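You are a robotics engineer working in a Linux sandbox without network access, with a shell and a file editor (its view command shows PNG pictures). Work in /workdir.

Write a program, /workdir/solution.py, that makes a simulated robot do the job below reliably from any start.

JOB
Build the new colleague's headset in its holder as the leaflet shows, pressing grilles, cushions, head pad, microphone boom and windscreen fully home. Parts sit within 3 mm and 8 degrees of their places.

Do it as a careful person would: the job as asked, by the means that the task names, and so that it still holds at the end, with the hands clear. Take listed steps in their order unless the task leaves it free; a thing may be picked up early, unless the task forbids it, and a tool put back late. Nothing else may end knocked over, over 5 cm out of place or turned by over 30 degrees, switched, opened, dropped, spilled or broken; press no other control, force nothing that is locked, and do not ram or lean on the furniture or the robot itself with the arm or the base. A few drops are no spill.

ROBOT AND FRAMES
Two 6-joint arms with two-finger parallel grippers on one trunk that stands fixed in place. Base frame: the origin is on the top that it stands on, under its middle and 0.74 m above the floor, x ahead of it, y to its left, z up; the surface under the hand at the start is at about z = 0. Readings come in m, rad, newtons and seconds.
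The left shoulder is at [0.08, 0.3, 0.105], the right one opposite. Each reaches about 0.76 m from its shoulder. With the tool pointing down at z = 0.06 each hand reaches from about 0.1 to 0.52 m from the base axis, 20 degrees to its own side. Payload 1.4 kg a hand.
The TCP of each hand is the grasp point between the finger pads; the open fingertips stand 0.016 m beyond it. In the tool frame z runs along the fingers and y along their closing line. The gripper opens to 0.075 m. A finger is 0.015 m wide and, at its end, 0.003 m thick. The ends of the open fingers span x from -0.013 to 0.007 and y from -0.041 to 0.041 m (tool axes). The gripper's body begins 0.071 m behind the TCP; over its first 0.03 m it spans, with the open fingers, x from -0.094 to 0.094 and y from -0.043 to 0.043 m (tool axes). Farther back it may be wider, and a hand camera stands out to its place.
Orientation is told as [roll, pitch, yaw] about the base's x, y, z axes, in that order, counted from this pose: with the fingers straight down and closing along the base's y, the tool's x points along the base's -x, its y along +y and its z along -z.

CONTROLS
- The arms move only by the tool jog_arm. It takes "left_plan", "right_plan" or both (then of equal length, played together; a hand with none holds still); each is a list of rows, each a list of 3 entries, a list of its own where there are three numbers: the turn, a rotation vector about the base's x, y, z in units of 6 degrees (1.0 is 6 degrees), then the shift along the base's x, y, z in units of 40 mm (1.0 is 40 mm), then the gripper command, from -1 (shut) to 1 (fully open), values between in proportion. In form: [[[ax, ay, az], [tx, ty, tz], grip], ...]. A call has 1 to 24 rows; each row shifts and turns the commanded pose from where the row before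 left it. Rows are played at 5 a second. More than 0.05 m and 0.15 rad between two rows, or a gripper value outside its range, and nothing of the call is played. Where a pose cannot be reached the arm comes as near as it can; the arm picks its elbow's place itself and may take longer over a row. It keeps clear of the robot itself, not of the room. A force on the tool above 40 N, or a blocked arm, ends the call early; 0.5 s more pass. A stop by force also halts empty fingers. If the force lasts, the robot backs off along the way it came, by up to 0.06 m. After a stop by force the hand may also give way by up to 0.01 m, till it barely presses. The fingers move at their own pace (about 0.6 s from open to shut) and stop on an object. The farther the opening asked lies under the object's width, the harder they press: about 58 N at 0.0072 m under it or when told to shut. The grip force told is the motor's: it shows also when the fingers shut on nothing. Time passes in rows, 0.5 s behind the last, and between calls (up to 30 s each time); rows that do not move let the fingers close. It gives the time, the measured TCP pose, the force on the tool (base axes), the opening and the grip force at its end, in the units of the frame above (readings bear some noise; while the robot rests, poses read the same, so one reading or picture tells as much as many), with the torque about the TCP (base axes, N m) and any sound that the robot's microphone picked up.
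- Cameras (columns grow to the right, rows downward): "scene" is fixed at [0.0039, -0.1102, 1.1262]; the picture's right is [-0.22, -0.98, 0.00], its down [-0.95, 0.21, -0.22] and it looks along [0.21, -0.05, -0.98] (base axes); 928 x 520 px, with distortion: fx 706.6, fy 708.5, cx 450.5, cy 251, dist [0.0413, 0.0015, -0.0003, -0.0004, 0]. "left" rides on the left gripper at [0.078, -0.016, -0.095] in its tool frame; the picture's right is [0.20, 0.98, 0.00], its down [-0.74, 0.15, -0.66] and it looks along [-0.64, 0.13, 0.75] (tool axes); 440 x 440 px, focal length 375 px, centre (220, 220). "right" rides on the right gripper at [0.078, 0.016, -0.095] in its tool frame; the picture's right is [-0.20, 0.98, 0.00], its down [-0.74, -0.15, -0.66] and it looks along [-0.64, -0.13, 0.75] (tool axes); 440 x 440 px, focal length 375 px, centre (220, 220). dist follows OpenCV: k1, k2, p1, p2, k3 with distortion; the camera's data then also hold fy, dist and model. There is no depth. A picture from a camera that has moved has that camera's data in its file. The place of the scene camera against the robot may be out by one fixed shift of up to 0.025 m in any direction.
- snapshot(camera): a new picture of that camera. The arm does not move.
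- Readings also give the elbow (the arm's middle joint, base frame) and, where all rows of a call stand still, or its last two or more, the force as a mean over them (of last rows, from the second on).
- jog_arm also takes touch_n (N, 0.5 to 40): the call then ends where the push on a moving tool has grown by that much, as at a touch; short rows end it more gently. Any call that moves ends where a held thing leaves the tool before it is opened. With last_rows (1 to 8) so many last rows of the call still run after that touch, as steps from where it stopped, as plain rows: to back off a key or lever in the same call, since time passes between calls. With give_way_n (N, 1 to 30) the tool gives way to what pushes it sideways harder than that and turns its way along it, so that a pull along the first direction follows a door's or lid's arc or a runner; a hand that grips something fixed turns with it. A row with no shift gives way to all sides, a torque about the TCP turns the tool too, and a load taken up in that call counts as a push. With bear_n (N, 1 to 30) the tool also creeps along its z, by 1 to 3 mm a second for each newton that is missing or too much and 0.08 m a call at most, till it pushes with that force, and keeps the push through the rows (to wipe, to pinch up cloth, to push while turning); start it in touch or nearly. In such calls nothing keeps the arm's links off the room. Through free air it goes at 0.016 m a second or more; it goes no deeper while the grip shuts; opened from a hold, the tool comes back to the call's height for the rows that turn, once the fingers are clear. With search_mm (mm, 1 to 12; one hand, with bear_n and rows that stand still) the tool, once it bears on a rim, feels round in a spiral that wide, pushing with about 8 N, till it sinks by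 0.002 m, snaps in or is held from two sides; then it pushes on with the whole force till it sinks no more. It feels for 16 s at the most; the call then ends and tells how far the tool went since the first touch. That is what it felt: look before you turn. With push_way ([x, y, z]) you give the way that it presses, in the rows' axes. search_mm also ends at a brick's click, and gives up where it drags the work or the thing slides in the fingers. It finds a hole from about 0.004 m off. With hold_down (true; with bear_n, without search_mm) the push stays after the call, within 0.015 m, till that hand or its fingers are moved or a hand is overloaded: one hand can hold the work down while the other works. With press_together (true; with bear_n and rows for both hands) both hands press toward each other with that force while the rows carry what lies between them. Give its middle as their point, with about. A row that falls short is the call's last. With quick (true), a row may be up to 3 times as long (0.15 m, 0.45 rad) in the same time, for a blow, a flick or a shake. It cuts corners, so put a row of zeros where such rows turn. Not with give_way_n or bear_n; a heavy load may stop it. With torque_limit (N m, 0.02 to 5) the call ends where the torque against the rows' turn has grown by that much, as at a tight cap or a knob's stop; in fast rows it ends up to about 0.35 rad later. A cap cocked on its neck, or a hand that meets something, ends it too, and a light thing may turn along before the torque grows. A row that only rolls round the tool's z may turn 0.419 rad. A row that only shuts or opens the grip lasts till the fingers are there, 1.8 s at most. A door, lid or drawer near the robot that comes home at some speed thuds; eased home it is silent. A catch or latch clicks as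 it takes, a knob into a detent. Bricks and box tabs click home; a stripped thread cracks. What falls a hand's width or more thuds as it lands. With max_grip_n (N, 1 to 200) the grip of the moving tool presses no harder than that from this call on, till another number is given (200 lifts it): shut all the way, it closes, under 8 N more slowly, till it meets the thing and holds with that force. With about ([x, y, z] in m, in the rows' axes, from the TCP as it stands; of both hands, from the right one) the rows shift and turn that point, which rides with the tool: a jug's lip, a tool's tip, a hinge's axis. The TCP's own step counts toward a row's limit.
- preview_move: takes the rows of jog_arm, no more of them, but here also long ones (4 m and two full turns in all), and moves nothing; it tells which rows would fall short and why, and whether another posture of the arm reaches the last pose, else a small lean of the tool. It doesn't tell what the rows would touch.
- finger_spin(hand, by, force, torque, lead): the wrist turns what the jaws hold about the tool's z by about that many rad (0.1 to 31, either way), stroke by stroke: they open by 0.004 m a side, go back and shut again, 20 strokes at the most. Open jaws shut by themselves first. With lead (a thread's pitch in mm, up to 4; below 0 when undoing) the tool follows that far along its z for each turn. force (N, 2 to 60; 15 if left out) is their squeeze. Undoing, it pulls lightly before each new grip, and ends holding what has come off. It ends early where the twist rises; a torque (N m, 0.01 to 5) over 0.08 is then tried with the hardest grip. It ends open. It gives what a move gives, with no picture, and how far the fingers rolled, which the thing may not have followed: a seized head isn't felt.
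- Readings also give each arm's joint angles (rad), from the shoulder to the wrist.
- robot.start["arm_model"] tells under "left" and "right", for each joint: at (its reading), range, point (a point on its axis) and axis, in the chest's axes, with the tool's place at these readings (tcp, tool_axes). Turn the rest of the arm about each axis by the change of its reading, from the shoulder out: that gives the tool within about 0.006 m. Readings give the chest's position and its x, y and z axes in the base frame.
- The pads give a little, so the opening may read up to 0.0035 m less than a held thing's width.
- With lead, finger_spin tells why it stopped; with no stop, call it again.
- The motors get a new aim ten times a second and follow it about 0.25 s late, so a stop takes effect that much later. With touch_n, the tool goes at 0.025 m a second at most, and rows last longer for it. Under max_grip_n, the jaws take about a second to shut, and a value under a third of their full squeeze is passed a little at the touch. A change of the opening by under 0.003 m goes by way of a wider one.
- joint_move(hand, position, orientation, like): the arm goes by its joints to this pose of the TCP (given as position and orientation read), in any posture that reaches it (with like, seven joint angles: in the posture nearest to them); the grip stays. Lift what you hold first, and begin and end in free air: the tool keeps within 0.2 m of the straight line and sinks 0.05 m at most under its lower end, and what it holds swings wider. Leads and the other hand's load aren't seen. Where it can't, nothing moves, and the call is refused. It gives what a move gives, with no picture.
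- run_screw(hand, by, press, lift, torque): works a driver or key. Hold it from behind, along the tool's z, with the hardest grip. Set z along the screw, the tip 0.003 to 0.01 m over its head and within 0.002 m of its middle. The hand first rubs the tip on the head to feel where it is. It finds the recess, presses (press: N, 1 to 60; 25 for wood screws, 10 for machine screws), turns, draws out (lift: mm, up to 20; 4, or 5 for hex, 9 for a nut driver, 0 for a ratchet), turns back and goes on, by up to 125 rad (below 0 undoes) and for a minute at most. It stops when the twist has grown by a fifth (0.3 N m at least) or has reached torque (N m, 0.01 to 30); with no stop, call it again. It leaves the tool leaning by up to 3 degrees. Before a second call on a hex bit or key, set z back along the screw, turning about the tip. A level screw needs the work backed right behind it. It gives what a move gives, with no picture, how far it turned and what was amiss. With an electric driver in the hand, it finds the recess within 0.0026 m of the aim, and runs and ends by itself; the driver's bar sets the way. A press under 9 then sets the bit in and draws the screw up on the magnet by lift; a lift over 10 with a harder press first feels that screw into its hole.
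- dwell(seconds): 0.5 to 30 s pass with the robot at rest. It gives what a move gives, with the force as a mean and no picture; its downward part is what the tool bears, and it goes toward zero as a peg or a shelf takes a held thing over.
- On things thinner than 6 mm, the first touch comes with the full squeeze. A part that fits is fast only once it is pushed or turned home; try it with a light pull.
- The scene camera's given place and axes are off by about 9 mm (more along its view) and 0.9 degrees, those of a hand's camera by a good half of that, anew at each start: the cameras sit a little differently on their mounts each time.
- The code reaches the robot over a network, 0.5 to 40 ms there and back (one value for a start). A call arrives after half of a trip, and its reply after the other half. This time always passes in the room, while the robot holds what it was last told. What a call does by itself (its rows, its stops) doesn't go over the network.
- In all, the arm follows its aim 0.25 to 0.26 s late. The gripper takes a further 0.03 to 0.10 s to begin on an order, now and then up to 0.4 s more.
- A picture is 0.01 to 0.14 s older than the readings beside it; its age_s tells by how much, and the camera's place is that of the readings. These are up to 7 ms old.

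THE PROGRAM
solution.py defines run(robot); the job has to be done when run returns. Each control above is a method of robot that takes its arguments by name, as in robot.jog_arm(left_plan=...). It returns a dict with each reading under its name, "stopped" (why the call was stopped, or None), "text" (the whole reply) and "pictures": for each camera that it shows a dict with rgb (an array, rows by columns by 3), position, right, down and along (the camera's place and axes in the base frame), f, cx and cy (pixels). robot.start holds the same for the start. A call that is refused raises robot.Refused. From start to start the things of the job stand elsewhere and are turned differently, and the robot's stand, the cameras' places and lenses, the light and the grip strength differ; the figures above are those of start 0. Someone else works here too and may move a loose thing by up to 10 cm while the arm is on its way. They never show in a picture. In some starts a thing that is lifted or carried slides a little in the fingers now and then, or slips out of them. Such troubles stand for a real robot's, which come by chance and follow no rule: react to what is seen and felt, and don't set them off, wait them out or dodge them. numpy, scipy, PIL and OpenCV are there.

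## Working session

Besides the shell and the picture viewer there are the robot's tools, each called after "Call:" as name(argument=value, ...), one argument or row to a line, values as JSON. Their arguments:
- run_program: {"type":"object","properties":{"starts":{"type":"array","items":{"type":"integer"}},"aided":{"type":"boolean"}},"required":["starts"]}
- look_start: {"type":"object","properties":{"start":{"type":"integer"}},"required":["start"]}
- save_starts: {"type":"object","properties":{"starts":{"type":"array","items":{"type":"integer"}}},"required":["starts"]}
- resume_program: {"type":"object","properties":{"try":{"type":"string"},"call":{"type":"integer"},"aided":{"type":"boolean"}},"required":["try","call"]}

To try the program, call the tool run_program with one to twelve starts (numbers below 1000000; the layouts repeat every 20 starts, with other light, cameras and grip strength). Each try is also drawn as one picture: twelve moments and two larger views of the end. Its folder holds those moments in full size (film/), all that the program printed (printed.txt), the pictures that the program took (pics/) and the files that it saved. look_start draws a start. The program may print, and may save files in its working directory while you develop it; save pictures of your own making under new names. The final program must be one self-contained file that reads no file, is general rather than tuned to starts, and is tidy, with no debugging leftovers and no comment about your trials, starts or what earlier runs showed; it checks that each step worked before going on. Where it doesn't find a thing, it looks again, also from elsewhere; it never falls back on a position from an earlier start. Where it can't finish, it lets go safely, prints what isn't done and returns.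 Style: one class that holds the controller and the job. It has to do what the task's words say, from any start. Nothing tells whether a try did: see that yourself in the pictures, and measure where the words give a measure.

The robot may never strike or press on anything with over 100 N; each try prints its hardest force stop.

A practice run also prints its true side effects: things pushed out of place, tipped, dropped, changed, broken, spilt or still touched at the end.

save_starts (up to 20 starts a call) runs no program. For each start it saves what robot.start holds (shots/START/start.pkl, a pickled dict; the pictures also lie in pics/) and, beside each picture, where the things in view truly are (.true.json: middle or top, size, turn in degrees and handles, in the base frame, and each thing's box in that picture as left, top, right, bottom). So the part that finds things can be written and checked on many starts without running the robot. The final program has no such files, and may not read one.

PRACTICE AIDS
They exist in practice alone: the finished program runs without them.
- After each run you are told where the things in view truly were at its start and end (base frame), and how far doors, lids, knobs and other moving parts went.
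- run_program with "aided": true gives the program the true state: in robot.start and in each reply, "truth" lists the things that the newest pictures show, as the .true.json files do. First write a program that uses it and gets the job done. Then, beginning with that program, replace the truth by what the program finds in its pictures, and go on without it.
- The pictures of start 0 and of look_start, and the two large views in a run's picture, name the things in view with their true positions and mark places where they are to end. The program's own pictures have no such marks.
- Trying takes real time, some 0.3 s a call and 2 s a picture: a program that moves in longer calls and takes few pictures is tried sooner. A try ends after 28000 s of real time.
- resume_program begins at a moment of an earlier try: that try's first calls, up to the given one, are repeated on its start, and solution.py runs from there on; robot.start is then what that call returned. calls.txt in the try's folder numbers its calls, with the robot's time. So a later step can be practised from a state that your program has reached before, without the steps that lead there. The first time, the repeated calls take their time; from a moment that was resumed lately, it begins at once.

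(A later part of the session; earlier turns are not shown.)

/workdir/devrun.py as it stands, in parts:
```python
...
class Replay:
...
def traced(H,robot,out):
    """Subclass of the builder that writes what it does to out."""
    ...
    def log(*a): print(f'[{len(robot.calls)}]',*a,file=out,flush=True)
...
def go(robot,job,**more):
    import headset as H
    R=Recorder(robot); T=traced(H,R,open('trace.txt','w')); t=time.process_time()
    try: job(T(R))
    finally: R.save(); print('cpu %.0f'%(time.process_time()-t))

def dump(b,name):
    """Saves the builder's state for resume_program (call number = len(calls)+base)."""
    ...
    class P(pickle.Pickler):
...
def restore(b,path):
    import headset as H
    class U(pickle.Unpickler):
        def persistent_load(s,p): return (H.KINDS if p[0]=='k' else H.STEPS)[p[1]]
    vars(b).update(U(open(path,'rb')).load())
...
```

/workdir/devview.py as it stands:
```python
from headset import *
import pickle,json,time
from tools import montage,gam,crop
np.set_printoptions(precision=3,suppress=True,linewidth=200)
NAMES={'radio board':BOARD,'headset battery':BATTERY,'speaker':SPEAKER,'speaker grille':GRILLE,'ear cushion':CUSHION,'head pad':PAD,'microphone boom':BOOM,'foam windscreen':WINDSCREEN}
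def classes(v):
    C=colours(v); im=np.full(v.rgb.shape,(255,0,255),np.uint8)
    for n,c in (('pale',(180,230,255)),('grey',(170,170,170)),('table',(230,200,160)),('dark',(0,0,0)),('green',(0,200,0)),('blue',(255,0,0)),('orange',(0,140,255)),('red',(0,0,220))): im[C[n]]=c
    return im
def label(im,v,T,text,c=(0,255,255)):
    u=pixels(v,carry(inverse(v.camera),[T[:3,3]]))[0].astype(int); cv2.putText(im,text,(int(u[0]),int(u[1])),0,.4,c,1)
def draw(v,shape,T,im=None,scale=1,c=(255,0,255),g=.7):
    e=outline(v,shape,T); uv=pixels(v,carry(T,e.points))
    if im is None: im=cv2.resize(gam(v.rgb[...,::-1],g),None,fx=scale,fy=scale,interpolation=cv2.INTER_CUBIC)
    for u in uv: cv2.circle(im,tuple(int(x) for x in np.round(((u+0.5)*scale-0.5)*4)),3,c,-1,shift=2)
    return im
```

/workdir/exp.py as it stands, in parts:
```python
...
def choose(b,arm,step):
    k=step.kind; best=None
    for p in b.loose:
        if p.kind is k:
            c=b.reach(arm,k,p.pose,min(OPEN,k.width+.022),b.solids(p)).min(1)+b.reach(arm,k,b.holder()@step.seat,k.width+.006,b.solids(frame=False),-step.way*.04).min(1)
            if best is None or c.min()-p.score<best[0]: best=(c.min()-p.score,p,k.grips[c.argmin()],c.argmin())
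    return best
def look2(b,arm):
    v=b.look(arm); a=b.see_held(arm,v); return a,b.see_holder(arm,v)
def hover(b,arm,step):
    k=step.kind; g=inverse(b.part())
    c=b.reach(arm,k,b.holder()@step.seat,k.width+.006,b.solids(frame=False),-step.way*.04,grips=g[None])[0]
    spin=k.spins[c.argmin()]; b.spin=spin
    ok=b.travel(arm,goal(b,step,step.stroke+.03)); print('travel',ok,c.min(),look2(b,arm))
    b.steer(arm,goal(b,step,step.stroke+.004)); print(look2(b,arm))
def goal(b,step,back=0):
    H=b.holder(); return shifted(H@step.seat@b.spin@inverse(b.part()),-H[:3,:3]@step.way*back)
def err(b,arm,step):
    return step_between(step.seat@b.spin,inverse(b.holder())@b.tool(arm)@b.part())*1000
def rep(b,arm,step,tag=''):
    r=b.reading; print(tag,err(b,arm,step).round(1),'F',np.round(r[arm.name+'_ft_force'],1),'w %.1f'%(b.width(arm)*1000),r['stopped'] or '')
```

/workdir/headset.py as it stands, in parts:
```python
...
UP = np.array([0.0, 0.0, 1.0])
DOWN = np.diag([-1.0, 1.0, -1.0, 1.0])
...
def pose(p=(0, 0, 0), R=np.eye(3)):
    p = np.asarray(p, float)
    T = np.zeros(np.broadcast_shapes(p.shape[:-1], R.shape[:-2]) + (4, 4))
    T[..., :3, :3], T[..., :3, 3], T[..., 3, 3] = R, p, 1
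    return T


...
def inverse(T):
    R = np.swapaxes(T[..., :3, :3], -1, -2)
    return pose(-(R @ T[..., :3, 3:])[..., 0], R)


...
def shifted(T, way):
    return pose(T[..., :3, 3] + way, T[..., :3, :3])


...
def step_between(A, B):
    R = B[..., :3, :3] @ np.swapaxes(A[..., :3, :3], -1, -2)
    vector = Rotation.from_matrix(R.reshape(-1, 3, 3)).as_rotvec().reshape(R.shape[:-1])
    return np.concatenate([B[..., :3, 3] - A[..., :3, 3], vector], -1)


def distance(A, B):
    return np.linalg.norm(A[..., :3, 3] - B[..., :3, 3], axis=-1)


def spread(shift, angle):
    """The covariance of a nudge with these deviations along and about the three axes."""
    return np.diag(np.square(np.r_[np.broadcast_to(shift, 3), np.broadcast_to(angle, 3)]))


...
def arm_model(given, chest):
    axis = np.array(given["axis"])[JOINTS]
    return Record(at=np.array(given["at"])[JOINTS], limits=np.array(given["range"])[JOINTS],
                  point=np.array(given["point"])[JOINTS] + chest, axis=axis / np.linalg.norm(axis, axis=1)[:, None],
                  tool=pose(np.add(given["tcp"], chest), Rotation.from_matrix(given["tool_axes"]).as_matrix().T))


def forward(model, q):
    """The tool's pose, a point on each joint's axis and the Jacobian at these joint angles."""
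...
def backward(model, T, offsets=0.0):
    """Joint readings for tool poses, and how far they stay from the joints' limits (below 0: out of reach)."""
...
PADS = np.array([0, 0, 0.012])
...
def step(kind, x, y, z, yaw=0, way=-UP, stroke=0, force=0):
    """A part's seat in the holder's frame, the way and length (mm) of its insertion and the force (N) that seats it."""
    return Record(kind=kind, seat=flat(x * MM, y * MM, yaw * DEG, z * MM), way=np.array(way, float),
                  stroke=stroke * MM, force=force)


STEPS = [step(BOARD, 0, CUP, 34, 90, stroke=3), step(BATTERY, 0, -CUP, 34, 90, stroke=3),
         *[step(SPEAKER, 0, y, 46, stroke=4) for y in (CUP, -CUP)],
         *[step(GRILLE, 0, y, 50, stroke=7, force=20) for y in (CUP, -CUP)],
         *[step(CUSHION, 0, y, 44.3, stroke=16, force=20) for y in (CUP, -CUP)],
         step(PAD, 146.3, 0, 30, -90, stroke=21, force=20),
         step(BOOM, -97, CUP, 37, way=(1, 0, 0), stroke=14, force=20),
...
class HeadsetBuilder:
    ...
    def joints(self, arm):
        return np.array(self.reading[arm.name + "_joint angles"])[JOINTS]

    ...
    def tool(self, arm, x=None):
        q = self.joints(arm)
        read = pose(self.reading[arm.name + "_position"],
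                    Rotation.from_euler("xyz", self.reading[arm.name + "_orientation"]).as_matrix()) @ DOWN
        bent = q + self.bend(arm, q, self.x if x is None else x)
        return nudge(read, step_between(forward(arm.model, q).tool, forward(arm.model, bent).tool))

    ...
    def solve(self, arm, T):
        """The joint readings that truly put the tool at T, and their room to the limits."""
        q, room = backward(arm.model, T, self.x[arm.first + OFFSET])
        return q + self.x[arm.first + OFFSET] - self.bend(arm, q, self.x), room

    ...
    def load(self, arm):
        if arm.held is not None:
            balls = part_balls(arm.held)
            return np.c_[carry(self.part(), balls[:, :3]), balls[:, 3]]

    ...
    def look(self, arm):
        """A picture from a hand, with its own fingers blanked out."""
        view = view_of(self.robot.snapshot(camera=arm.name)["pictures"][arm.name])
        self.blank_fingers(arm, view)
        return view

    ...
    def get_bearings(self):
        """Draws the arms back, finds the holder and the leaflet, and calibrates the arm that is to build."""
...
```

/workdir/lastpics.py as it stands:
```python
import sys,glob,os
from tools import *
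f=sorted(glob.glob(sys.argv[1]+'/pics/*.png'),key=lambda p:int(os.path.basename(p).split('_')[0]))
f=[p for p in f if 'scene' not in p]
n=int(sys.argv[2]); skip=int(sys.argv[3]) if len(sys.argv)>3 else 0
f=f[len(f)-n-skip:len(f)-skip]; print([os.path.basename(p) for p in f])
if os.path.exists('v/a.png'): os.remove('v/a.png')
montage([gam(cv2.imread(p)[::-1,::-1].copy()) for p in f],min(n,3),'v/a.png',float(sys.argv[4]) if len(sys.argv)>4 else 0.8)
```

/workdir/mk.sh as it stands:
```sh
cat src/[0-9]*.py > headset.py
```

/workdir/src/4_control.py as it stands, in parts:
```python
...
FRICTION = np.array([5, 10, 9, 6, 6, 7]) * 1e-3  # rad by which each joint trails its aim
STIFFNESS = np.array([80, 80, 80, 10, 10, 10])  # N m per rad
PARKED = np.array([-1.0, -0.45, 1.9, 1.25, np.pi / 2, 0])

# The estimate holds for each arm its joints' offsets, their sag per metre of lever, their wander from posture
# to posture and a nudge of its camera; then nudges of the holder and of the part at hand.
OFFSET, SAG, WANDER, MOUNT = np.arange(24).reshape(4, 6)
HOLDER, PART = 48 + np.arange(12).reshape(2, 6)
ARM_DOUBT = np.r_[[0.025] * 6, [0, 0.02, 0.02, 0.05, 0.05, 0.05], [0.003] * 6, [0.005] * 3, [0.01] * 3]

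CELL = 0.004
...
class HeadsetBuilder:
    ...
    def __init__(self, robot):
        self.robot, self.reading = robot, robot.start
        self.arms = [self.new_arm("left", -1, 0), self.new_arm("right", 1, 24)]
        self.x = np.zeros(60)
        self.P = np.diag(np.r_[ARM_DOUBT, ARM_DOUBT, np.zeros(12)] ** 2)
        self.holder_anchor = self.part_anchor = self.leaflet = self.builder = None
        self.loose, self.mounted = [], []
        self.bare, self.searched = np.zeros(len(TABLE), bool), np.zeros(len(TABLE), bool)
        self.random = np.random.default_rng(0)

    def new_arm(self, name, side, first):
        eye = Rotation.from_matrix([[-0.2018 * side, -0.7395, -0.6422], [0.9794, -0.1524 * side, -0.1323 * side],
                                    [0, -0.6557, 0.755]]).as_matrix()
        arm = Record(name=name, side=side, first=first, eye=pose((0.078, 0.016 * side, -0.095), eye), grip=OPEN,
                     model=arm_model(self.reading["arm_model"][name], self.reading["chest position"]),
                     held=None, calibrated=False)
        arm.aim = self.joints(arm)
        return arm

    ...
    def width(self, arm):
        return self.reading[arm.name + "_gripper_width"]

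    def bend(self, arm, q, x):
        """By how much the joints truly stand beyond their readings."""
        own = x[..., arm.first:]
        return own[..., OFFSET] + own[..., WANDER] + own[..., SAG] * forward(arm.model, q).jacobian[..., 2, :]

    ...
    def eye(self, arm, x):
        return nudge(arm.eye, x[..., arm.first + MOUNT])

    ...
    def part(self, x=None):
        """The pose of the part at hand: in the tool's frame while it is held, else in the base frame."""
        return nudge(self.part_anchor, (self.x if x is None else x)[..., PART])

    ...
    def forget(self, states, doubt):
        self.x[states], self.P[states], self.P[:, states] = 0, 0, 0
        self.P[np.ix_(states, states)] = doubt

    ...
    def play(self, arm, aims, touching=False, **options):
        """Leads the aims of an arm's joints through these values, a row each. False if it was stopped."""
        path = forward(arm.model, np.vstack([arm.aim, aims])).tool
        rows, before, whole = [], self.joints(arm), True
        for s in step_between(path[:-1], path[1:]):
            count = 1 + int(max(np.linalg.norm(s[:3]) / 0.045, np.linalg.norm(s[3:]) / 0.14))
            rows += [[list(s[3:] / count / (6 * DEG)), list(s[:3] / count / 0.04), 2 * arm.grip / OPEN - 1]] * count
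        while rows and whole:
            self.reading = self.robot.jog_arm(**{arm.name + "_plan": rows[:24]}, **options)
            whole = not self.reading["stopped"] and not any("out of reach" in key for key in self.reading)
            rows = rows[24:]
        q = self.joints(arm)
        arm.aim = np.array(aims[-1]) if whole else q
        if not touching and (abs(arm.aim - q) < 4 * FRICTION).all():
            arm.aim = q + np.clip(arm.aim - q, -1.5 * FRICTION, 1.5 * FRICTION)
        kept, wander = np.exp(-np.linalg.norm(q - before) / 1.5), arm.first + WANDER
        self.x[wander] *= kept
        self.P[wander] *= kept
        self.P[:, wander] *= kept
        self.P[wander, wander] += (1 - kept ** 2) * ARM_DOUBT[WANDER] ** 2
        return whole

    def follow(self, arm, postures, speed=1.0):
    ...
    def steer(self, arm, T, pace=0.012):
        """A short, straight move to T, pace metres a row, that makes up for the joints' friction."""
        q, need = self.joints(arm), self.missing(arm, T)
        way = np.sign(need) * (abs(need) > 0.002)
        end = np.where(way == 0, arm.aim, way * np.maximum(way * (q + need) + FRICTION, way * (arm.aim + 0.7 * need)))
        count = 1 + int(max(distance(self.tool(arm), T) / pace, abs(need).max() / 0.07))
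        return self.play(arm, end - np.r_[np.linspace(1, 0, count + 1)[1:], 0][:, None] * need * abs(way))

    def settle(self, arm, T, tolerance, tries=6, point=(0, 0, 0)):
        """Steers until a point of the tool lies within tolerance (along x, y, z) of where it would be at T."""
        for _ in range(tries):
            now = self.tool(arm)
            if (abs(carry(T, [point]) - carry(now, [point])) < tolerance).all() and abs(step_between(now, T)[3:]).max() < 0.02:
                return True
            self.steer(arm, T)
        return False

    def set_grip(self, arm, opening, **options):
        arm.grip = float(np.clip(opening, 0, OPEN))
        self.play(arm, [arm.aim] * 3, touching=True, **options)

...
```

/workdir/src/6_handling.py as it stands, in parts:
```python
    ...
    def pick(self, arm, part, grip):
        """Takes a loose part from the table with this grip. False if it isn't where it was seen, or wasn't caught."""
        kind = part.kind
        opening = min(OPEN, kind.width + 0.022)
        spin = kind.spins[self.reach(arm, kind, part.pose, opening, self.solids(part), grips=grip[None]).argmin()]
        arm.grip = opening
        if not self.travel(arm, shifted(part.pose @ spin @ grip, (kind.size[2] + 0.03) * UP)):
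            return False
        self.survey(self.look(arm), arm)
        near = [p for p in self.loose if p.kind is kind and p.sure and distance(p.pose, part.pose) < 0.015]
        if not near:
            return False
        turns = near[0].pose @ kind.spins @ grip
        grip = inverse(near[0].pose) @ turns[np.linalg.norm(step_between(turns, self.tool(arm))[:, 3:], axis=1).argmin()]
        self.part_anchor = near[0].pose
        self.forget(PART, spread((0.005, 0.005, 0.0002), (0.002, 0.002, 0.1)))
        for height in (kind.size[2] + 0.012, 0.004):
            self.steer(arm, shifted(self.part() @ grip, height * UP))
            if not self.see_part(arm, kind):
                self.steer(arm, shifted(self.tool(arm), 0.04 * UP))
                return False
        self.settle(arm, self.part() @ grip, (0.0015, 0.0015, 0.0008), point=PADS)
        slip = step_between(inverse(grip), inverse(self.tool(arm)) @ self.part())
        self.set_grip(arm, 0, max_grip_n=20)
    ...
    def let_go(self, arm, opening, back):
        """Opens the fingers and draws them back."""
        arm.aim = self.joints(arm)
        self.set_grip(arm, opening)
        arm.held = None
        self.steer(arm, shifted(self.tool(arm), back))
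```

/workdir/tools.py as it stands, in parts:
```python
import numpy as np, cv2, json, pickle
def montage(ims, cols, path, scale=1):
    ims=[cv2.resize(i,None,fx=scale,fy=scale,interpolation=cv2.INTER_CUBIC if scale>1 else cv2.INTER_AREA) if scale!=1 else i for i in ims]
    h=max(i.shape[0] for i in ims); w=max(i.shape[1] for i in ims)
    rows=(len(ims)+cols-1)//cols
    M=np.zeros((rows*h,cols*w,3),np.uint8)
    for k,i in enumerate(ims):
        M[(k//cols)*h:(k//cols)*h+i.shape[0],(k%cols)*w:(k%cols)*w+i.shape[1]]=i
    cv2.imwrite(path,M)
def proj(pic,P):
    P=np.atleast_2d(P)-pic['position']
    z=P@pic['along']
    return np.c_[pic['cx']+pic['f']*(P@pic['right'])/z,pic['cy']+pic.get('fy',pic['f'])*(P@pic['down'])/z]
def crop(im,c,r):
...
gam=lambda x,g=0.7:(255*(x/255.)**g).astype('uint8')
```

Call:
resume_program(
  try="015_start0",
  call=13,
)

```text
start 0: the program ran to its end; ended at 65 s after 50 calls; force stops 0; side effects: none; picture: runs/016_start0/film.png
truly, at the start (base frame, m): radio board middle [0.294, 0.209, 0.006], turned 70.0 degrees; headset battery middle [0.373, -0.406, 0.006], turned 91.0 degrees; speaker middle [0.373, 0.339, 0.006], turned 99.0 degrees; speaker middle [0.272, -0.261, 0.006], turned 34.0 degrees; speaker grille middle [0.101, 0.068, 0.005], turned 65.0 degrees; ear cushion middle [0.139, 0.199, 0.013], turned -45.0 degrees; speaker grille middle [0.243, -0.574, 0.005], turned -105.0 degrees; ear cushion middle [0.135, -0.112, 0.013], turned -117.0 degrees; head pad middle [0.168, -0.237, 0.012], turned -25.0 degrees; microphone boom middle [0.302, 0.12, 0.006], turned 36.0 degrees; foam windscreen middle [0.467, -0.447, 0.011], turned 38.0 degrees; headset frame middle [0.334, -0.1, 0.041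], turned -90.0 degrees; leaflet middle [0.567, -0.124, 0.133], turned -88.0 degrees
truly, at the end (base frame, m): radio board middle [0.294, 0.209, 0.006], turned 70.0 degrees; headset battery middle [0.373, -0.406, 0.006], turned 91.0 degrees; speaker middle [0.373, 0.339, 0.006], turned 99.0 degrees; speaker grille middle [0.101, 0.068, 0.005], turned 65.0 degrees; ear cushion middle [0.139, 0.199, 0.013], turned -45.0 degrees; speaker grille middle [0.243, -0.574, 0.005], turned -105.0 degrees; ear cushion middle [0.135, -0.112, 0.013], turned -117.0 degrees; head pad middle [0.168, -0.237, 0.012], turned -25.0 degrees; microphone boom middle [0.302, 0.12, 0.006], turned 36.0 degrees; foam windscreen middle [0.467, -0.447, 0.011], turned 38.0 degrees; headset frame middle [0.334, -0.1, 0.041], turned -90.0 degrees; leaflet middle [0.567, -0.124, 0.133], turned -88.0 degrees
cpu 2
```

```bash
cd /workdir; python3 - <<'E'
from devview import *
from devrun import *
L=pickle.load(open('runs/016_start0/log.pkl','rb'))
st=pickle.load(open('runs/015_start0/calls.pkl','rb'))[0]
m=arm_model(st['arm_model']['right'],st['chest position'])
Hh=L[0][6]@L[0][4]
for tag,q,aim,pred,fitp,sup,cam in L:
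    true=Hh@inverse(fitp); J=forward(m,q); lever=cam[:3,3]-J.tool[:3,3]
    s=step_between(cam,true); s[:3]-=np.cross(s[3:],lever)
    dq=np.linalg.solve(J.jacobian,s)
    print(tag,((q-L[0][1])*1000).round().astype(int),'aim-q',((aim-q)*1000).round().astype(int),'%.2f'%sup,'dq',(dq*1000).round(1),'tcp',(s[:3]*1000).round(1))
E
```

```text
-1 [0 0 0 0 0 0] aim-q [-4 -9 -3  1 -2  3] 0.71 dq [ 0. -0. -0.  0.  0. -0.] tcp [-0.  0.  0.]
0 [31 -1  0  0 -2  0] aim-q [ 5 -8 -3  1  0  3] 0.70 dq [-4.2  1.5 -3.   3.2  1.8  1.1] tcp [ 1.1 -1.1  0.3]
0 [ 0 -1  0 -1 -2  0] aim-q [-4 -8 -3  2  0  3] 0.71 dq [ 1.6 -0.3 -0.5  0.6  2.3  1.3] tcp [-0.1  0.1  0.2]
0 [-35  -1   0  -1   2   5] aim-q [-9 -8 -3  2 -4 -2] 0.72 dq [-0.   0.7 -1.2  2.3 -0.2  1.2] tcp [-0.2 -0.1  0.1]
0 [-2 -1  0 -1  0  5] aim-q [-2 -8 -3  2 -2 -2] 0.70 dq [-5.3  0.2 -0.2  0.5 -0.5 -0.2] tcp [ 1.  -1.2  0. ]
1 [-6 18  0 -1 -2  5] aim-q [ 2 13 -3  2  0 -2] 0.69 dq [-2.6  0.7 -2.6  1.9  0.2  0.3] tcp [ 0.7 -0.5  0.4]
1 [-4  4  0 -3 -2  5] aim-q [  0 -13  -3   4   0  -2] 0.70 dq [-3.   1.6 -1.8  2.3  0.4  0.9] tcp [ 0.5 -0.8  0. ]
1 [ -6 -36  -1   0  -2   3] aim-q [  2 -13  -2   1   0   0] 0.73 dq [-2.3  0.3 -1.1  2.8  0.6  0.6] tcp [ 0.2 -0.9  0.2]
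1 [ -4 -20  -1   0  -2   3] aim-q [ 0 11 -2  1  0  0] 0.72 dq [-3.7 -1.7  0.2  1.5  1.1  0.1] tcp [ 0.5 -1.3  0.5]
2 [ -6 -15  41  -3  -2   3] aim-q [ 2  6 -4  4  0  0] 0.68 dq [-1.4  1.5 -2.9  2.7  0.5  0.1] tcp [ 0.4 -0.3  0.3]
2 [ -7 -15   7  -3  -2   3] aim-q [  3   6 -10   4   0   0] 0.71 dq [-0.1  0.4 -1.9  2.7  1.5  1.6] tcp [ 0.  -0.3  0.4]
2 [ -4 -15 -31  -5  -2   3] aim-q [  0   6 -12   6   0   0] 0.73 dq [-2.5  0.2 -0.9  2.6  0.6  1.5] tcp [ 0.3 -0.9  0.2]
2 [ -6 -13  -7  -1  -2   1] aim-q [2 4 4 2 0 2] 0.71 dq [-0.8  0.2 -1.3  3.1  1.3  0.9] tcp [-0.  -0.6  0.3]
3 [ -4 -13  -3  34   0   3] aim-q [ 0  4  0  7 -2  0] 0.70 dq [-2.5  0.4 -2.4  1.7  0.5  1.3] tcp [ 0.7 -0.4  0.5]
3 [ -6 -12  -3   7  -2   3] aim-q [ 2  3  0 -6  0  0] 0.71 dq [-2.9 -1.  -0.2  1.3  0.1  1. ] tcp [ 0.4 -0.8  0.4]
3 [ -4 -12  -3 -33  -2   3] aim-q [ 0  3  0 -6  0  0] 0.72 dq [-2.6  0.8 -2.9  4.7  0.5 -0.4] tcp [ 0.3 -1.   0.5]
3 [ -4 -10  -3  -1  -2   3] aim-q [0 1 0 2 0 0] 0.71 dq [-3.8 -1.  -0.6  1.3  0.2  0.5] tcp [ 0.7 -1.   0.5]
4 [ -4 -10  -3  -3  31   3] aim-q [0 1 0 4 7 0] 0.72 dq [-1.9 -0.8 -1.1  2.5  0.8  2.5] tcp [ 0.2 -0.7  0.6]
4 [ -4 -10  -3  -3   2   5] aim-q [ 0  1  0  4 -4 -2] 0.71 dq [-3.8 -0.1 -1.1  2.2  1.1  1.1] tcp [ 0.7 -1.1  0.3]
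4 [ -2 -10  -3  -1 -38   5] aim-q [-2  1  0  2 -4 -2] 0.72 dq [-3.9 -2.6  1.4  0.5  2.9  0.5] tcp [ 0.8 -1.5  0.5]
4 [ -6 -10   0  -1  -7   3] aim-q [ 2  1 -3  2  5  0] 0.71 dq [-1.5 -1.  -0.5  1.6 -0.2  0.1] tcp [ 0.1 -0.5  0.4]
5 [ -4 -10  -1  -1  -5  36] aim-q [ 0  1 -2  2  3  7] 0.72 dq [-3.  -0.7 -0.5  1.8  0.1  0.6] tcp [ 0.4 -0.9  0.4]
5 [ -4 -10  -1  -1  -5   8] aim-q [ 0  1 -2  2  3 -5] 0.72 dq [-2.6 -1.1 -0.4  2.  -0.3  2.3] tcp [ 0.2 -0.7  0.5]
5 [ -4 -10  -1   2  -5 -32] aim-q [ 0  1 -2 -1  3 -5] 0.72 dq [-2.6 -1.1  0.3  1.2 -1.2  2. ] tcp [ 0.1 -0.6  0.3]
5 [ -4 -10  -1   2  -5  -2] aim-q [ 0  1 -2 -1  3  5] 0.71 dq [-1.9 -1.6  0.6  1.5  0.  -0.7] tcp [ 0.  -0.8  0.4]
```

```bash
cd /workdir; python3 - <<'E'
from devview import *
from devrun import *
L=pickle.load(open('runs/016_start0/log.pkl','rb'))
st,c=pickle.load(open('runs/016_start0/calls.pkl','rb'))
st=pickle.load(open('runs/015_start0/calls.pkl','rb'))[0]
m=arm_model(st['arm_model']['right'],st['chest position'])
Hh=L[0][6]@L[0][4]; R=[r for n,k,r in c if n=='jog_arm'][-25:]; q0=None
for r,(tag,q,aim,pred,fitp,sup,cam) in zip(R,L):
    T=pose(r['right_position'],Rotation.from_euler('xyz',r['right_orientation']).as_matrix())@DOWN
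    qq=backward(m,T)[0]; q0=qq if q0 is None else q0
    true=Hh@inverse(fitp); J=forward(m,q); lever=cam[:3,3]-J.tool[:3,3]
    s=step_between(cam,true); s[:3]-=np.cross(s[3:],lever)
    dq=np.linalg.solve(J.jacobian,s)
    print(tag,((q-L[0][1])*1000).round().astype(int),((qq-q0)*1000).round(1),'true',((qq-q0+dq)*1000).round(1))
E
```

```text
-1 [0 0 0 0 0 0] [0. 0. 0. 0. 0. 0.] true [ 0. -0. -0.  0.  0. -0.]
0 [31 -1  0  0 -2  0] [29.2 -1.5  2.5 -2.9 -3.  -1.8] true [24.9 -0.1 -0.5  0.3 -1.2 -0.7]
0 [ 0 -1  0 -1 -2  0] [-1.2  0.3 -0.  -0.3 -3.  -1.2] true [ 0.4 -0.  -0.5  0.3 -0.7  0.1]
0 [-35  -1   0  -1   2   5] [-34.9  -1.1   0.7  -1.6   1.1   5.1] true [-34.9  -0.4  -0.5   0.7   0.9   6.3]
0 [-2 -1  0 -1  0  5] [-3.  -1.2  0.2 -0.  -0.9  6. ] true [-8.3 -1.  -0.   0.5 -1.4  5.8]
1 [-6 18  0 -1 -2  5] [-5.6 16.4  2.6 -2.  -1.9  5.4] true [-8.2 17.1 -0.  -0.  -1.7  5.7]
1 [-4  4  0 -3 -2  5] [-5.1  2.7  2.  -4.7 -1.9  4.9] true [-8.1  4.3  0.2 -2.4 -1.6  5.8]
1 [ -6 -36  -1   0  -2   3] [ -6.1 -35.5  -1.1  -0.3  -2.2   2.9] true [ -8.4 -35.2  -2.2   2.5  -1.6   3.6]
1 [ -4 -20  -1   0  -2   3] [ -4.7 -19.4  -2.4   0.8  -3.1   2.3] true [ -8.3 -21.1  -2.1   2.4  -2.    2.4]
2 [ -6 -15  41  -3  -2   3] [ -6.  -16.9  41.8  -3.9  -1.8   3. ] true [ -7.4 -15.4  38.9  -1.3  -1.3   3.1]
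2 [ -7 -15   7  -3  -2   3] [ -7.9 -15.9   8.9  -4.   -3.1   1.1] true [ -8.  -15.5   7.   -1.2  -1.6   2.7]
2 [ -4 -15 -31  -5  -2   3] [ -6.  -14.8 -30.1  -4.   -2.4   1. ] true [ -8.5 -14.7 -31.1  -1.4  -1.8   2.5]
2 [ -6 -13  -7  -1  -2   1] [ -7.2 -13.7  -5.7  -1.5  -3.1   1.8] true [ -8.1 -13.5  -7.    1.6  -1.9   2.7]
3 [ -4 -13  -3  34   0   3] [ -5.  -13.2  -2.3  32.5  -0.8   2. ] true [ -7.5 -12.8  -4.8  34.2  -0.4   3.3]
3 [ -6 -12  -3   7  -2   3] [ -5.  -11.3  -3.6   7.9  -1.    2. ] true [ -7.9 -12.3  -3.8   9.2  -0.9   3. ]
3 [ -4 -12  -3 -33  -2   3] [ -5.2 -12.1  -1.2 -33.7  -1.2   3.9] true [ -7.8 -11.4  -4.1 -29.   -0.7   3.4]
3 [ -4 -10  -3  -1  -2   3] [-3.9 -9.6 -3.4 -2.  -1.1  3.1] true [ -7.7 -10.6  -4.   -0.6  -0.9   3.6]
4 [ -4 -10  -3  -3  31   3] [-5.6 -9.6 -3.2 -2.5 29.9  1.4] true [ -7.5 -10.4  -4.3  -0.   30.7   3.9]
4 [ -4 -10  -3  -3   2   5] [ -3.8 -10.6  -2.7  -2.7   0.9   3.2] true [ -7.5 -10.6  -3.8  -0.5   2.1   4.3]
4 [ -2 -10  -3  -1 -38   5] [ -3.4  -8.2  -4.   -0.6 -39.    3.6] true [ -7.3 -10.8  -2.7  -0.1 -36.1   4.2]
4 [ -6 -10   0  -1  -7   3] [-5.8 -9.7 -0.4 -1.8 -8.   3.2] true [ -7.3 -10.7  -0.9  -0.2  -8.2   3.3]
5 [ -4 -10  -1  -1  -5  36] [-4.2 -9.8 -0.7 -1.7 -7.2 35.7] true [ -7.3 -10.5  -1.3   0.1  -7.1  36.4]
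5 [ -4 -10  -1  -1  -5   8] [-4.6 -9.6 -0.6 -1.8 -5.9  7.4] true [ -7.1 -10.6  -1.1   0.2  -6.2   9.8]
5 [ -4 -10  -1   2  -5 -32] [ -4.4  -9.5  -1.4   2.2  -4.8 -32.4] true [ -7.1 -10.6  -1.1   3.4  -6.  -30.5]
5 [ -4 -10  -1   2  -5  -2] [-5.2 -9.1 -1.6  1.7 -6.1 -1.2] true [ -7.1 -10.7  -1.    3.2  -6.1  -1.9]
```

```bash
cd /workdir; python3 - <<'E'
s=open('src/4_control.py').read()
s=s.replace('''# The estimate holds for each arm its joints' offsets, their sag per metre of lever, their wander from posture
# to posture and a nudge of its camera; then nudges of the holder and of the part at hand.
OFFSET, SAG, WANDER, MOUNT = np.arange(24).reshape(4, 6)
HOLDER, PART = 48 + np.arange(12).reshape(2, 6)
ARM_DOUBT = np.r_[[0.025] * 6, [0, 0.02, 0.02, 0.05, 0.05, 0.05], [0.003] * 6, [0.005] * 3, [0.01] * 3]
''','''# The estimate holds for each arm its joints' offsets, their sag per metre of lever, their wander from posture to
# posture, their backlash since the last move and a nudge of its camera; then nudges of the holder and the part at hand.
OFFSET, SAG, WANDER, BACKLASH, MOUNT = np.arange(30).reshape(5, 6)
HOLDER, PART = 60 + np.arange(12).reshape(2, 6)
ARM_DOUBT = np.r_[[25] * 6, [0, 20, 20, 50, 50, 50], [2.5] * 6, [2.5, 1, 1, 1.3, 1.5, 1.5], [5] * 3, [10] * 3] * 1e-3
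''')
s=s.replace('self.new_arm("right", 1, 24)','self.new_arm("right", 1, 30)').replace("np.zeros(60)","np.zeros(72)")
s=s.replace("        return own[..., OFFSET] + own[..., WANDER] + own[..., SAG] * forward(arm.model, q).jacobian[..., 2, :]",
"        lever = forward(arm.model, q).jacobian[..., 2, :]\n        return own[..., OFFSET] + own[..., WANDER] + own[..., BACKLASH] + own[..., SAG] * lever")
s=s.replace("""ARM_DOUBT[WANDER] ** 2
        return whole""","""ARM_DOUBT[WANDER] ** 2
        self.forget(arm.first + BACKLASH, np.diag(ARM_DOUBT[BACKLASH] ** 2))
        return whole""")
open('src/4_control.py','w').write(s)
s=open('src/6_handling.py').read()
s=s.replace("near = [p for p in self.loose if p.kind is kind and p.sure and distance(p.pose, part.pose) < 0.015]","near = [p for p in self.loose if p.kind is kind and p.sure and distance(p.pose, part.pose) < 0.015]")
s=s.replace('''        self.part_anchor = near[0].pose
''','''        if np.linalg.norm(step_between(near[0].pose @ grip, self.tool(arm))[3:]) > 0.25:
            return False
        self.part_anchor = near[0].pose
''')
open('src/6_handling.py','w').write(s)
E
sh mk.sh
cat > solution.py <<'E'
import sys; sys.path.insert(0,'/workdir')
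from exp import *
def job(b):
    b.get_bearings(); arm=b.builder; step=STEPS[1]; dump(b,'cal')
    for _ in range(3):
        c,p,g,i=choose(b,arm,step); print(c,p.pose[:3,3],i)
        ok=b.pick(arm,p,g)
        if ok: break
    print('pick',ok,b.width(arm),step_between(inverse(g),b.part())*1000)
    if not ok: return
    hover(b,arm,step); rep(b,arm,step); dump(b,'hover')
    print(b.settle(arm,goal(b,step,step.stroke+.002),(.0004,.0004,.001),point=PADS)); rep(b,arm,step)
    print(look2(b,arm)); rep(b,arm,step)
    b.steer(arm,goal(b,step,-.002)); rep(b,arm,step)
    print(look2(b,arm)); rep(b,arm,step)
    b.let_go(arm,.02,.04*UP); b.look(arm)
def run(robot): go(robot,job)
E
```

```text
(no output)
```

Call:
run_program(
  starts=[0],
)

```text
start 0: the program ran to its end; ended at 75 s after 43 calls; force stops 0; side effects: none; picture: runs/017_start0/film.png
truly, at the start (base frame, m): radio board middle [0.294, 0.209, 0.006], turned 70.0 degrees; headset battery middle [0.373, -0.406, 0.006], turned 91.0 degrees; speaker middle [0.373, 0.339, 0.006], turned 99.0 degrees; speaker middle [0.272, -0.261, 0.006], turned 34.0 degrees; speaker grille middle [0.101, 0.068, 0.005], turned 65.0 degrees; ear cushion middle [0.139, 0.199, 0.013], turned -45.0 degrees; speaker grille middle [0.243, -0.574, 0.005], turned -105.0 degrees; ear cushion middle [0.135, -0.112, 0.013], turned -117.0 degrees; head pad middle [0.168, -0.237, 0.012], turned -25.0 degrees; microphone boom middle [0.302, 0.12, 0.006], turned 36.0 degrees; foam windscreen middle [0.467, -0.447, 0.011], turned 38.0 degrees; headset frame middle [0.334, -0.1, 0.041], turned -90.0 degrees; leaflet middle [0.567, -0.124, 0.133], turned -88.0 degrees
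truly, at the end (base frame, m): radio board middle [0.294, 0.209, 0.006], turned 70.0 degrees; headset battery middle [0.282, -0.147, 0.043], turned -90.0 degrees; speaker middle [0.373, 0.339, 0.006], turned 99.0 degrees; speaker grille middle [0.101, 0.068, 0.005], turned 65.0 degrees; ear cushion middle [0.139, 0.199, 0.013], turned -45.0 degrees; speaker grille middle [0.243, -0.574, 0.005], turned -105.0 degrees; ear cushion middle [0.135, -0.112, 0.013], turned -117.0 degrees; head pad middle [0.168, -0.237, 0.012], turned -25.0 degrees; microphone boom middle [0.302, 0.12, 0.006], turned 36.0 degrees; foam windscreen middle [0.467, -0.447, 0.011], turned 38.0 degrees; headset frame middle [0.334, -0.101, 0.041], turned -90.0 degrees; leaflet middle [0.567, -0.124, 0.133], turned -88.0 degrees
state cal at call 13
-0.8356345621477675 [ 0.369 -0.407  0.   ] 0
-0.605681023896153 [ 0.37  -0.407  0.   ] 0
pick True 0.0123 [   -2.13      0.023     0.334    -7.523     0.371 -3140.76 ]
travel True 0.147169036190047 (True, True)
(True, True)
 [ 0.3 -0.5  6.6  5.  10.6 -3.7] F [0.4 0.3 0.6] w 12.3 
state hover at call 31
False
 [ 2.9  2.7  6.  14.7 -6.  -5.4] F [0.1 0.6 0.2] w 12.3 
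(True, True)
 [ 1.9  3.3  6.3 15.5 -5.7  0.1] F [0.1 0.6 0.2] w 12.3 
 [ 2.8  2.1  2.9 10.3 -6.2 -6.9] F [-1.3  1.   7.5] w 12.3 
(True, True)
 [ 2.3  2.9  3.5 13.3 -7.  -3.8] F [-1.3  1.   7.5] w 12.3 
cpu 6
```

```bash
cd /workdir; cat > aims.py <<'E'
"""python3 aims.py RUN arm first last: joint aims (rebuilt from rows, as tracked) and readings."""
from devrun import *
import headset as H, io, importlib.util
folder=sys.argv[1]; a,z=int(sys.argv[2]),int(sys.argv[3])
R=Replay(folder); T=traced(H,R,io.StringIO()); P=T.play; so=sys.stdout; q0=[]
def play(s,arm,aims,*x,**k):
    before=arm.aim.copy(); ok=P(s,arm,aims,*x,**k)
    if a<=len(R.calls)<=z:
        if not q0: q0.append(s.joints(arm))
        f=lambda v:np.round(v*1000).astype(int)
        print(len(R.calls),len(aims),'daim',f(aims[-1]-before),'aim',f(aims[-1]-q0[0]),'q',f(s.joints(arm)-q0[0]),'kept',f(arm.aim-aims[-1]),np.round(np.array(s.reading[arm.name+'_position'])*1000,1),file=so)
    return ok
T.play=play
spec=importlib.util.spec_from_file_location('sol',folder+'/solution.py'); m=importlib.util.module_from_spec(spec); spec.loader.exec_module(m)
os.chdir('/tmp'); R.pics={k:'/workdir/'+v for k,v in R.pics.items()}; sys.stdout=io.StringIO()
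try: m.job(T(R))
except SystemExit: pass
E
python3 aims.py runs/017_start0 27 42
```

```text
28 53 daim [ 1149  -214   179    50     4 -1962] aim [  7  -2  15 -16   7   6] q [0 0 0 0 0 0] kept [ 0  0 -1  7  0  0] [ 279.7 -154.2   86. ]
30 4 daim [   8   28   78 -108    7    7] aim [  15   26   92 -117   14   14] q [   3   24   75 -105    2    6] kept [-5  0 -3  3 -3  0] [ 280.8 -152.4   60.4]
32 2 daim [  7 -14   7  -9   8   5] aim [  17   11   96 -123   19   19] q [  14   23   86 -116    9    7] kept [ 0  0  0  0 -1 -1] [ 280.  -151.2   58.8]
33 2 daim [ 0 -2  2 -2  2  3] aim [  17    9   98 -126   20   20] q [  12   17   91 -124   13    7] kept [ 0  0  0  0  0 -3] [ 280.7 -151.5   58.5]
34 2 daim [  0   0 -19  13   0   3] aim [  17    9   79 -113   20   20] q [  12   19   81 -114   13   11] kept [0 0 0 0 0 0] [ 281.  -151.4   61. ]
35 2 daim [  0  22  17 -12   0   0] aim [  17   31   96 -125   20   20] q [  12   21   89 -124   13   11] kept [0 0 0 0 0 0] [ 281.1 -151.    58. ]
36 2 daim [  0 -23   0  13   0   0] aim [  17    8   96 -112   20   20] q [  14   21   91 -114   13   11] kept [0 0 0 0 0 0] [ 278.4 -153.1   58.3]
37 2 daim [-11   0 -18 -14 -15   0] aim [   7    8   79 -125    5   20] q [   7   21   81 -124    6   13] kept [0 0 0 0 0 0] [ 283.  -149.5   60. ]
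39 2 daim [  0  33  37 -26  15   0] aim [   7   41  115 -151   20   20] q [   7   26   88 -135    9   14] kept [  0   0 -14   7  -2   0] [ 283.3 -150.1   56.7]
41 3 daim [0 0 0 0 0 0] aim [   7   26   88 -135    9   14] q [   7   26   88 -133    9   14] kept [0 0 0 0 0 0] [ 283.  -150.1   57.2]
42 5 daim [   0  -40 -138  167    0    0] aim [  7 -14 -50  32   9  14] q [  7   7 -12  12  14  16] kept [0 0 0 0 0 0] [ 280.  -153.9   87.8]
```

```bash
cd /workdir; cat > solution.py <<'E'
import sys; sys.path.insert(0,'/workdir')
from exp import *
def job(b):
    restore(b,'/workdir/runs/017_start0/hover.state'); arm=b.builder; step=STEPS[1]; rng=np.random.default_rng(1)
    for i in range(8):
        off=np.r_[rng.normal(0,.0008,2),0]
        b.steer(arm,shifted(goal(b,step,step.stroke+.0005),off)); look2(b,arm); rep(b,arm,step,'at')
        t=b.reading['t']; p0=b.part()
        b.reading=b.robot.jog_arm(right_plan=[[[0,0,0],[0,0,0],-1]]*2,bear_n=6,search_mm=3)
        txt=b.reading['text']; b.log(txt); print('   dt %.1f'%(b.reading['t']-t),{k:v for k,v in b.reading.items() if not k.startswith(('left','right','chest','t','pic'))})
        arm.aim=b.joints(arm); b.forget(arm.first+BACKLASH,np.diag(ARM_DOUBT[BACKLASH]**2)); b.P[np.ix_(PART,PART)]+=spread(.0005,.02)
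        look2(b,arm); rep(b,arm,step,'  end'); b.log('slip',step_between(p0,b.part())*1000)
        b.steer(arm,goal(b,step,step.stroke+.006))
def run(robot): go(robot,job)
E
```

```text
(no output)
```

Call:
resume_program(
  try="017_start0",
  call=31,
)

```text
start 0: the program ran to its end; ended at 219 s after 40 calls; force stops 0; side effects: headset battery is still touched; picture: runs/018_start0/film.png
truly, at the start (base frame, m): radio board middle [0.294, 0.209, 0.006], turned 70.0 degrees; headset battery middle [0.373, -0.406, 0.006], turned 91.0 degrees; speaker middle [0.373, 0.339, 0.006], turned 99.0 degrees; speaker middle [0.272, -0.261, 0.006], turned 34.0 degrees; speaker grille middle [0.101, 0.068, 0.005], turned 65.0 degrees; ear cushion middle [0.139, 0.199, 0.013], turned -45.0 degrees; speaker grille middle [0.243, -0.574, 0.005], turned -105.0 degrees; ear cushion middle [0.135, -0.112, 0.013], turned -117.0 degrees; head pad middle [0.168, -0.237, 0.012], turned -25.0 degrees; microphone boom middle [0.302, 0.12, 0.006], turned 36.0 degrees; foam windscreen middle [0.467, -0.447, 0.011], turned 38.0 degrees; headset frame middle [0.334, -0.1, 0.041], turned -90.0 degrees; leaflet middle [0.567, -0.124, 0.133], turned -88.0 degrees
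truly, at the end (base frame, m): radio board middle [0.294, 0.209, 0.006], turned 70.0 degrees; headset battery middle [0.275, -0.147, 0.043], turned -90.0 degrees; speaker middle [0.373, 0.339, 0.006], turned 99.0 degrees; speaker grille middle [0.101, 0.068, 0.005], turned 65.0 degrees; ear cushion middle [0.139, 0.199, 0.013], turned -45.0 degrees; speaker grille middle [0.243, -0.574, 0.005], turned -105.0 degrees; ear cushion middle [0.135, -0.112, 0.013], turned -117.0 degrees; head pad middle [0.168, -0.237, 0.012], turned -25.0 degrees; microphone boom middle [0.302, 0.12, 0.006], turned 36.0 degrees; foam windscreen middle [0.467, -0.447, 0.011], turned 38.0 degrees; headset frame middle [0.333, -0.1, 0.041], turned -90.0 degrees; leaflet middle [0.567, -0.124, 0.133], turned -88.0 degrees
at [0.1 0.6 3.1 3.3 1.2 4.8] F [ 1.  -0.6 -0.3] w 12.3 
   dt 17.4 {'stopped': None}
  end [ -0.2   0.1   0.3  -7.2 -39.3 -11.4] F [ 1.  -1.2  5.1] w 12.3 
at [ -0.4   0.8   0.1 -11.    8.   14. ] F [0.4 0.4 3.9] w 12.3 
   dt 17.0 {'stopped': None}
  end [ -0.5   1.   -0.1 -11.6  -6.8   1.1] F [ 0.  -1.5  5.7] w 12.3 
at [-1.5  2.3  3.3  5.1 11.8  5. ] F [ 0.5  0.2 -0.9] w 12.3 
   dt 17.3 {'stopped': None}
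  end [ -0.2   3.5   2.2  55.5 -21.1  18.9] F [2.6 1.8 6.2] w 12.3 
at [-1.1  1.2  3.3 10.5 -2.3 -0.9] F [1.5 0.3 5.4] w 12.3 
   dt 16.9 {'stopped': None}
  end [ -0.7  -0.8   0.7 -19.  -23.5  -1. ] F [1.9 0.2 6.3] w 12.3 
at [-2.5 -0.1  3.8  1.1  5.6  0. ] F [1.1 0.1 1. ] w 12.3 
   dt 17.4 {'stopped': None}
  end [ -0.6  -0.1   0.5 -14.7   2.9   6.5] F [0.8 1.1 6. ] w 12.3 
at [-0.8 -0.6  2.8  7.9  8.5 -8.4] F [ 0.6 -0.5 -0.4] w 12.3 
   dt 17.7 {'stopped': None}
  end [ -0.6   0.2   0.3 -17.3 -14.3  -2.1] F [ 0.  -2.1  4.6] w 12.3 
at [-0.8  0.2  1.   0.8  0.4  4.1] F [2.1 0.9 2.4] w 12.3 
   dt 17.2 {'stopped': None}
  end [ -0.5   0.2   0.4  -8.4 -11.8 -15.2] F [ 1.9 -1.   6. ] w 12.3 
at [-3.   3.3  3.7 11.1 12.4  7.1] F [1.7 0.4 4.9] w 12.3 
   dt 16.8 {'stopped': None}
  end [-2.9  3.1  3.4 14.4  4.2 -4.2] F [ 1.7 -0.3  6.1] w 12.3 
cpu 1
```

```bash
cd /workdir; python3 - <<'E'
s=open('src/4_control.py').read()
a=s.index("    def settle("); z=s.index("    def set_grip(")
s=s[:a]+'''    def trim(self, arm, T, point, way, across, along):
        """Moves those joints that best bring a point of the tool to where it is at T. A joint that sticks can't
        make small steps, so it backs away and comes anew. True if the point lies within the tolerances already."""
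        q, now = self.joints(arm), self.tool(arm)
        J = forward(arm.model, q).jacobian
        J[:3] += np.cross(J[3:], now[:3, :3] @ point, axis=0)
        scale = np.diag([1 / across] * 3 + [1 / 0.025] * 3)
        scale[:3, :3] += np.outer(way, way) * (1 / along - 1 / across)
        error = scale @ step_between(now @ pose(point), T @ pose(point))
        if np.linalg.norm(error) < 1:
            return True
        A = scale @ J * JOINT_SETS[:, None]
        steps = np.linalg.solve(A.mT @ A + 400 * np.eye(6), A.mT @ error[:, None])
        best = (((error[:, None] - A @ steps) ** 2).sum((1, 2)) + ((0.002 * A) ** 2).sum((1, 2))).argmin()
        moved, side = JOINT_SETS[best], np.where(way @ J[:3] < -0.03, -1, 1)
        end = np.where(moved, q + steps[best, :, 0] + side * arm.lag, arm.aim)
        back = end - moved * side * (2 * FRICTION + 0.008)
        if self.play(arm, [back, back, back, end, end], touching=True):
            arm.lag += 0.4 * moved * np.clip(side * (end - self.joints(arm)) - arm.lag, -0.008, 0.008)
        return False

'''+s[z:]
s=s.replace("held=None, calibrated=False)","held=None, calibrated=False, lag=0.7 * FRICTION)")
s=s.replace("PARKED = np.array(","JOINT_SETS = np.arange(1, 64)[:, None] >> np.arange(6) & 1\nPARKED = np.array(")
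open('src/4_control.py','w').write(s)
E
python3 -c "import numpy; print(numpy.__version__)"; sh mk.sh
cat > solution.py <<'E'
import sys; sys.path.insert(0,'/workdir')
from exp import *
def job(b):
    restore(b,'/workdir/runs/017_start0/hover.state'); arm=b.builder; step=STEPS[1]; rng=np.random.default_rng(1); arm.lag=.7*FRICTION
    for i in range(8):
        b.steer(arm,goal(b,step,step.stroke+.002)); out=[]
        for n in range(10):
            look2(b,arm); out.append('%.1f,%.1f,%.1f'%tuple(err(b,arm,step)[:3]))
            q=b.joints(arm); a=arm.aim.copy()
            if b.trim(arm,goal(b,step,step.stroke+.002),b.part()[:3,3],-UP,.0007,.002): break
            b.log('moved',((b.joints(arm)-q)*1000).round(),((arm.aim-a)*1000).round(),'slack',((arm.aim-b.joints(arm))*1000).round())
        print(' | '.join(out))
        a=arm.aim.copy(); q=b.joints(arm); a[1]=q[1]+FRICTION[1]+.011/abs(forward(arm.model,q).jacobian[2,1])
        b.play(arm,np.linspace(arm.aim,a,4)[1:],touching=True); look2(b,arm); rep(b,arm,step,'  end')
        b.steer(arm,shifted(b.tool(arm),.012*UP))
    print(arm.lag*1000)
def run(robot): go(robot,job)
E
```

```text
2.3.5
```

Call:
resume_program(
  try="017_start0",
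  call=31,
)

```text
start 0: the program ran to its end; ended at 145 s after 106 calls; force stops 0; side effects: headset battery is still touched; picture: runs/019_start0/film.png
truly, at the start (base frame, m): radio board middle [0.294, 0.209, 0.006], turned 70.0 degrees; headset battery middle [0.373, -0.406, 0.006], turned 91.0 degrees; speaker middle [0.373, 0.339, 0.006], turned 99.0 degrees; speaker middle [0.272, -0.261, 0.006], turned 34.0 degrees; speaker grille middle [0.101, 0.068, 0.005], turned 65.0 degrees; ear cushion middle [0.139, 0.199, 0.013], turned -45.0 degrees; speaker grille middle [0.243, -0.574, 0.005], turned -105.0 degrees; ear cushion middle [0.135, -0.112, 0.013], turned -117.0 degrees; head pad middle [0.168, -0.237, 0.012], turned -25.0 degrees; microphone boom middle [0.302, 0.12, 0.006], turned 36.0 degrees; foam windscreen middle [0.467, -0.447, 0.011], turned 38.0 degrees; headset frame middle [0.334, -0.1, 0.041], turned -90.0 degrees; leaflet middle [0.567, -0.124, 0.133], turned -88.0 degrees
truly, at the end (base frame, m): radio board middle [0.294, 0.209, 0.006], turned 70.0 degrees; headset battery middle [0.281, -0.148, 0.054], turned -90.0 degrees; speaker middle [0.373, 0.339, 0.006], turned 99.0 degrees; speaker grille middle [0.101, 0.068, 0.005], turned 65.0 degrees; ear cushion middle [0.139, 0.199, 0.013], turned -45.0 degrees; speaker grille middle [0.243, -0.574, 0.005], turned -105.0 degrees; ear cushion middle [0.135, -0.112, 0.013], turned -117.0 degrees; head pad middle [0.168, -0.237, 0.012], turned -25.0 degrees; microphone boom middle [0.302, 0.12, 0.006], turned 36.0 degrees; foam windscreen middle [0.467, -0.447, 0.011], turned 38.0 degrees; headset frame middle [0.334, -0.1, 0.041], turned -90.0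 degrees; leaflet middle [0.567, -0.124, 0.133], turned -88.0 degrees
-0.8,0.4,4.9 | 0.7,0.4,4.9 | 0.2,0.4,4.9
  end [-0.6 -0.3  0.4 -6.8 14.   1.2] F [-0.6  0.   7.6] w 12.3 
1.6,0.9,5.3 | 0.2,-0.5,5.6
  end [ -0.7  -1.5   1.1 -13.   14.7  -2.6] F [0.  0.4 4.6] w 12.3 
0.6,-0.1,5.5
  end [ -0.5  -1.    1.1 -14.3  12.5  -0.1] F [-1.5 -0.6  4.9] w 12.3 
-0.3,-0.2,6.1
  end [ -0.8  -1.1   1.3 -15.7  13.3   1.3] F [-1.2 -1.   4.3] w 12.3 
1.7,1.1,7.0 | -1.9,-1.3,4.6 | -0.7,-0.9,3.1 | 0.7,0.8,6.5 | 0.8,1.1,5.2 | -0.9,-0.5,4.7 | -1.8,-1.0,4.2 | 0.2,1.3,4.3 | 0.9,0.7,4.2 | 0.8,0.7,4.3
  end [ -0.7  -1.    1.1 -15.6  16.1   0.1] F [0.3 0.1 6.2] w 12.3 
0.9,0.9,5.7 | -1.0,-1.0,4.8 | -0.7,-1.1,3.3 | 0.0,-0.8,5.6 | -0.5,-0.8,3.5 | -0.7,0.4,5.4 | -1.1,-0.4,3.7 | -0.5,0.3,5.1 | -0.1,0.0,3.4
  end [-0.5 -0.7  1.1 -8.5 14.2  9. ] F [ 0.2 -0.5  7.2] w 12.3 
0.2,1.3,6.0 | -0.7,-0.3,1.6 | -0.6,0.4,3.5 | -0.2,-0.1,3.5
  end [ -0.5  -0.6   1.  -17.2   8.5  -7.8] F [-0.9 -0.5  7.3] w 12.3 
0.0,0.7,5.9 | -0.1,-0.9,3.5 | -1.0,-0.4,4.2 | -0.5,0.2,6.2 | -1.1,-0.3,5.7 | -1.2,-0.0,5.3 | 0.5,-0.6,4.3 | -0.3,-1.0,3.8 | -0.6,-0.8,4.8 | 1.4,1.4,4.3
  end [-0.4  0.4  4.3  1.   8.2  2.7] F [-1.7  0.   7.8] w 12.3 
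[ 3.5   14.871  6.3    5.227  3.639  7.59 ]
cpu 4
```

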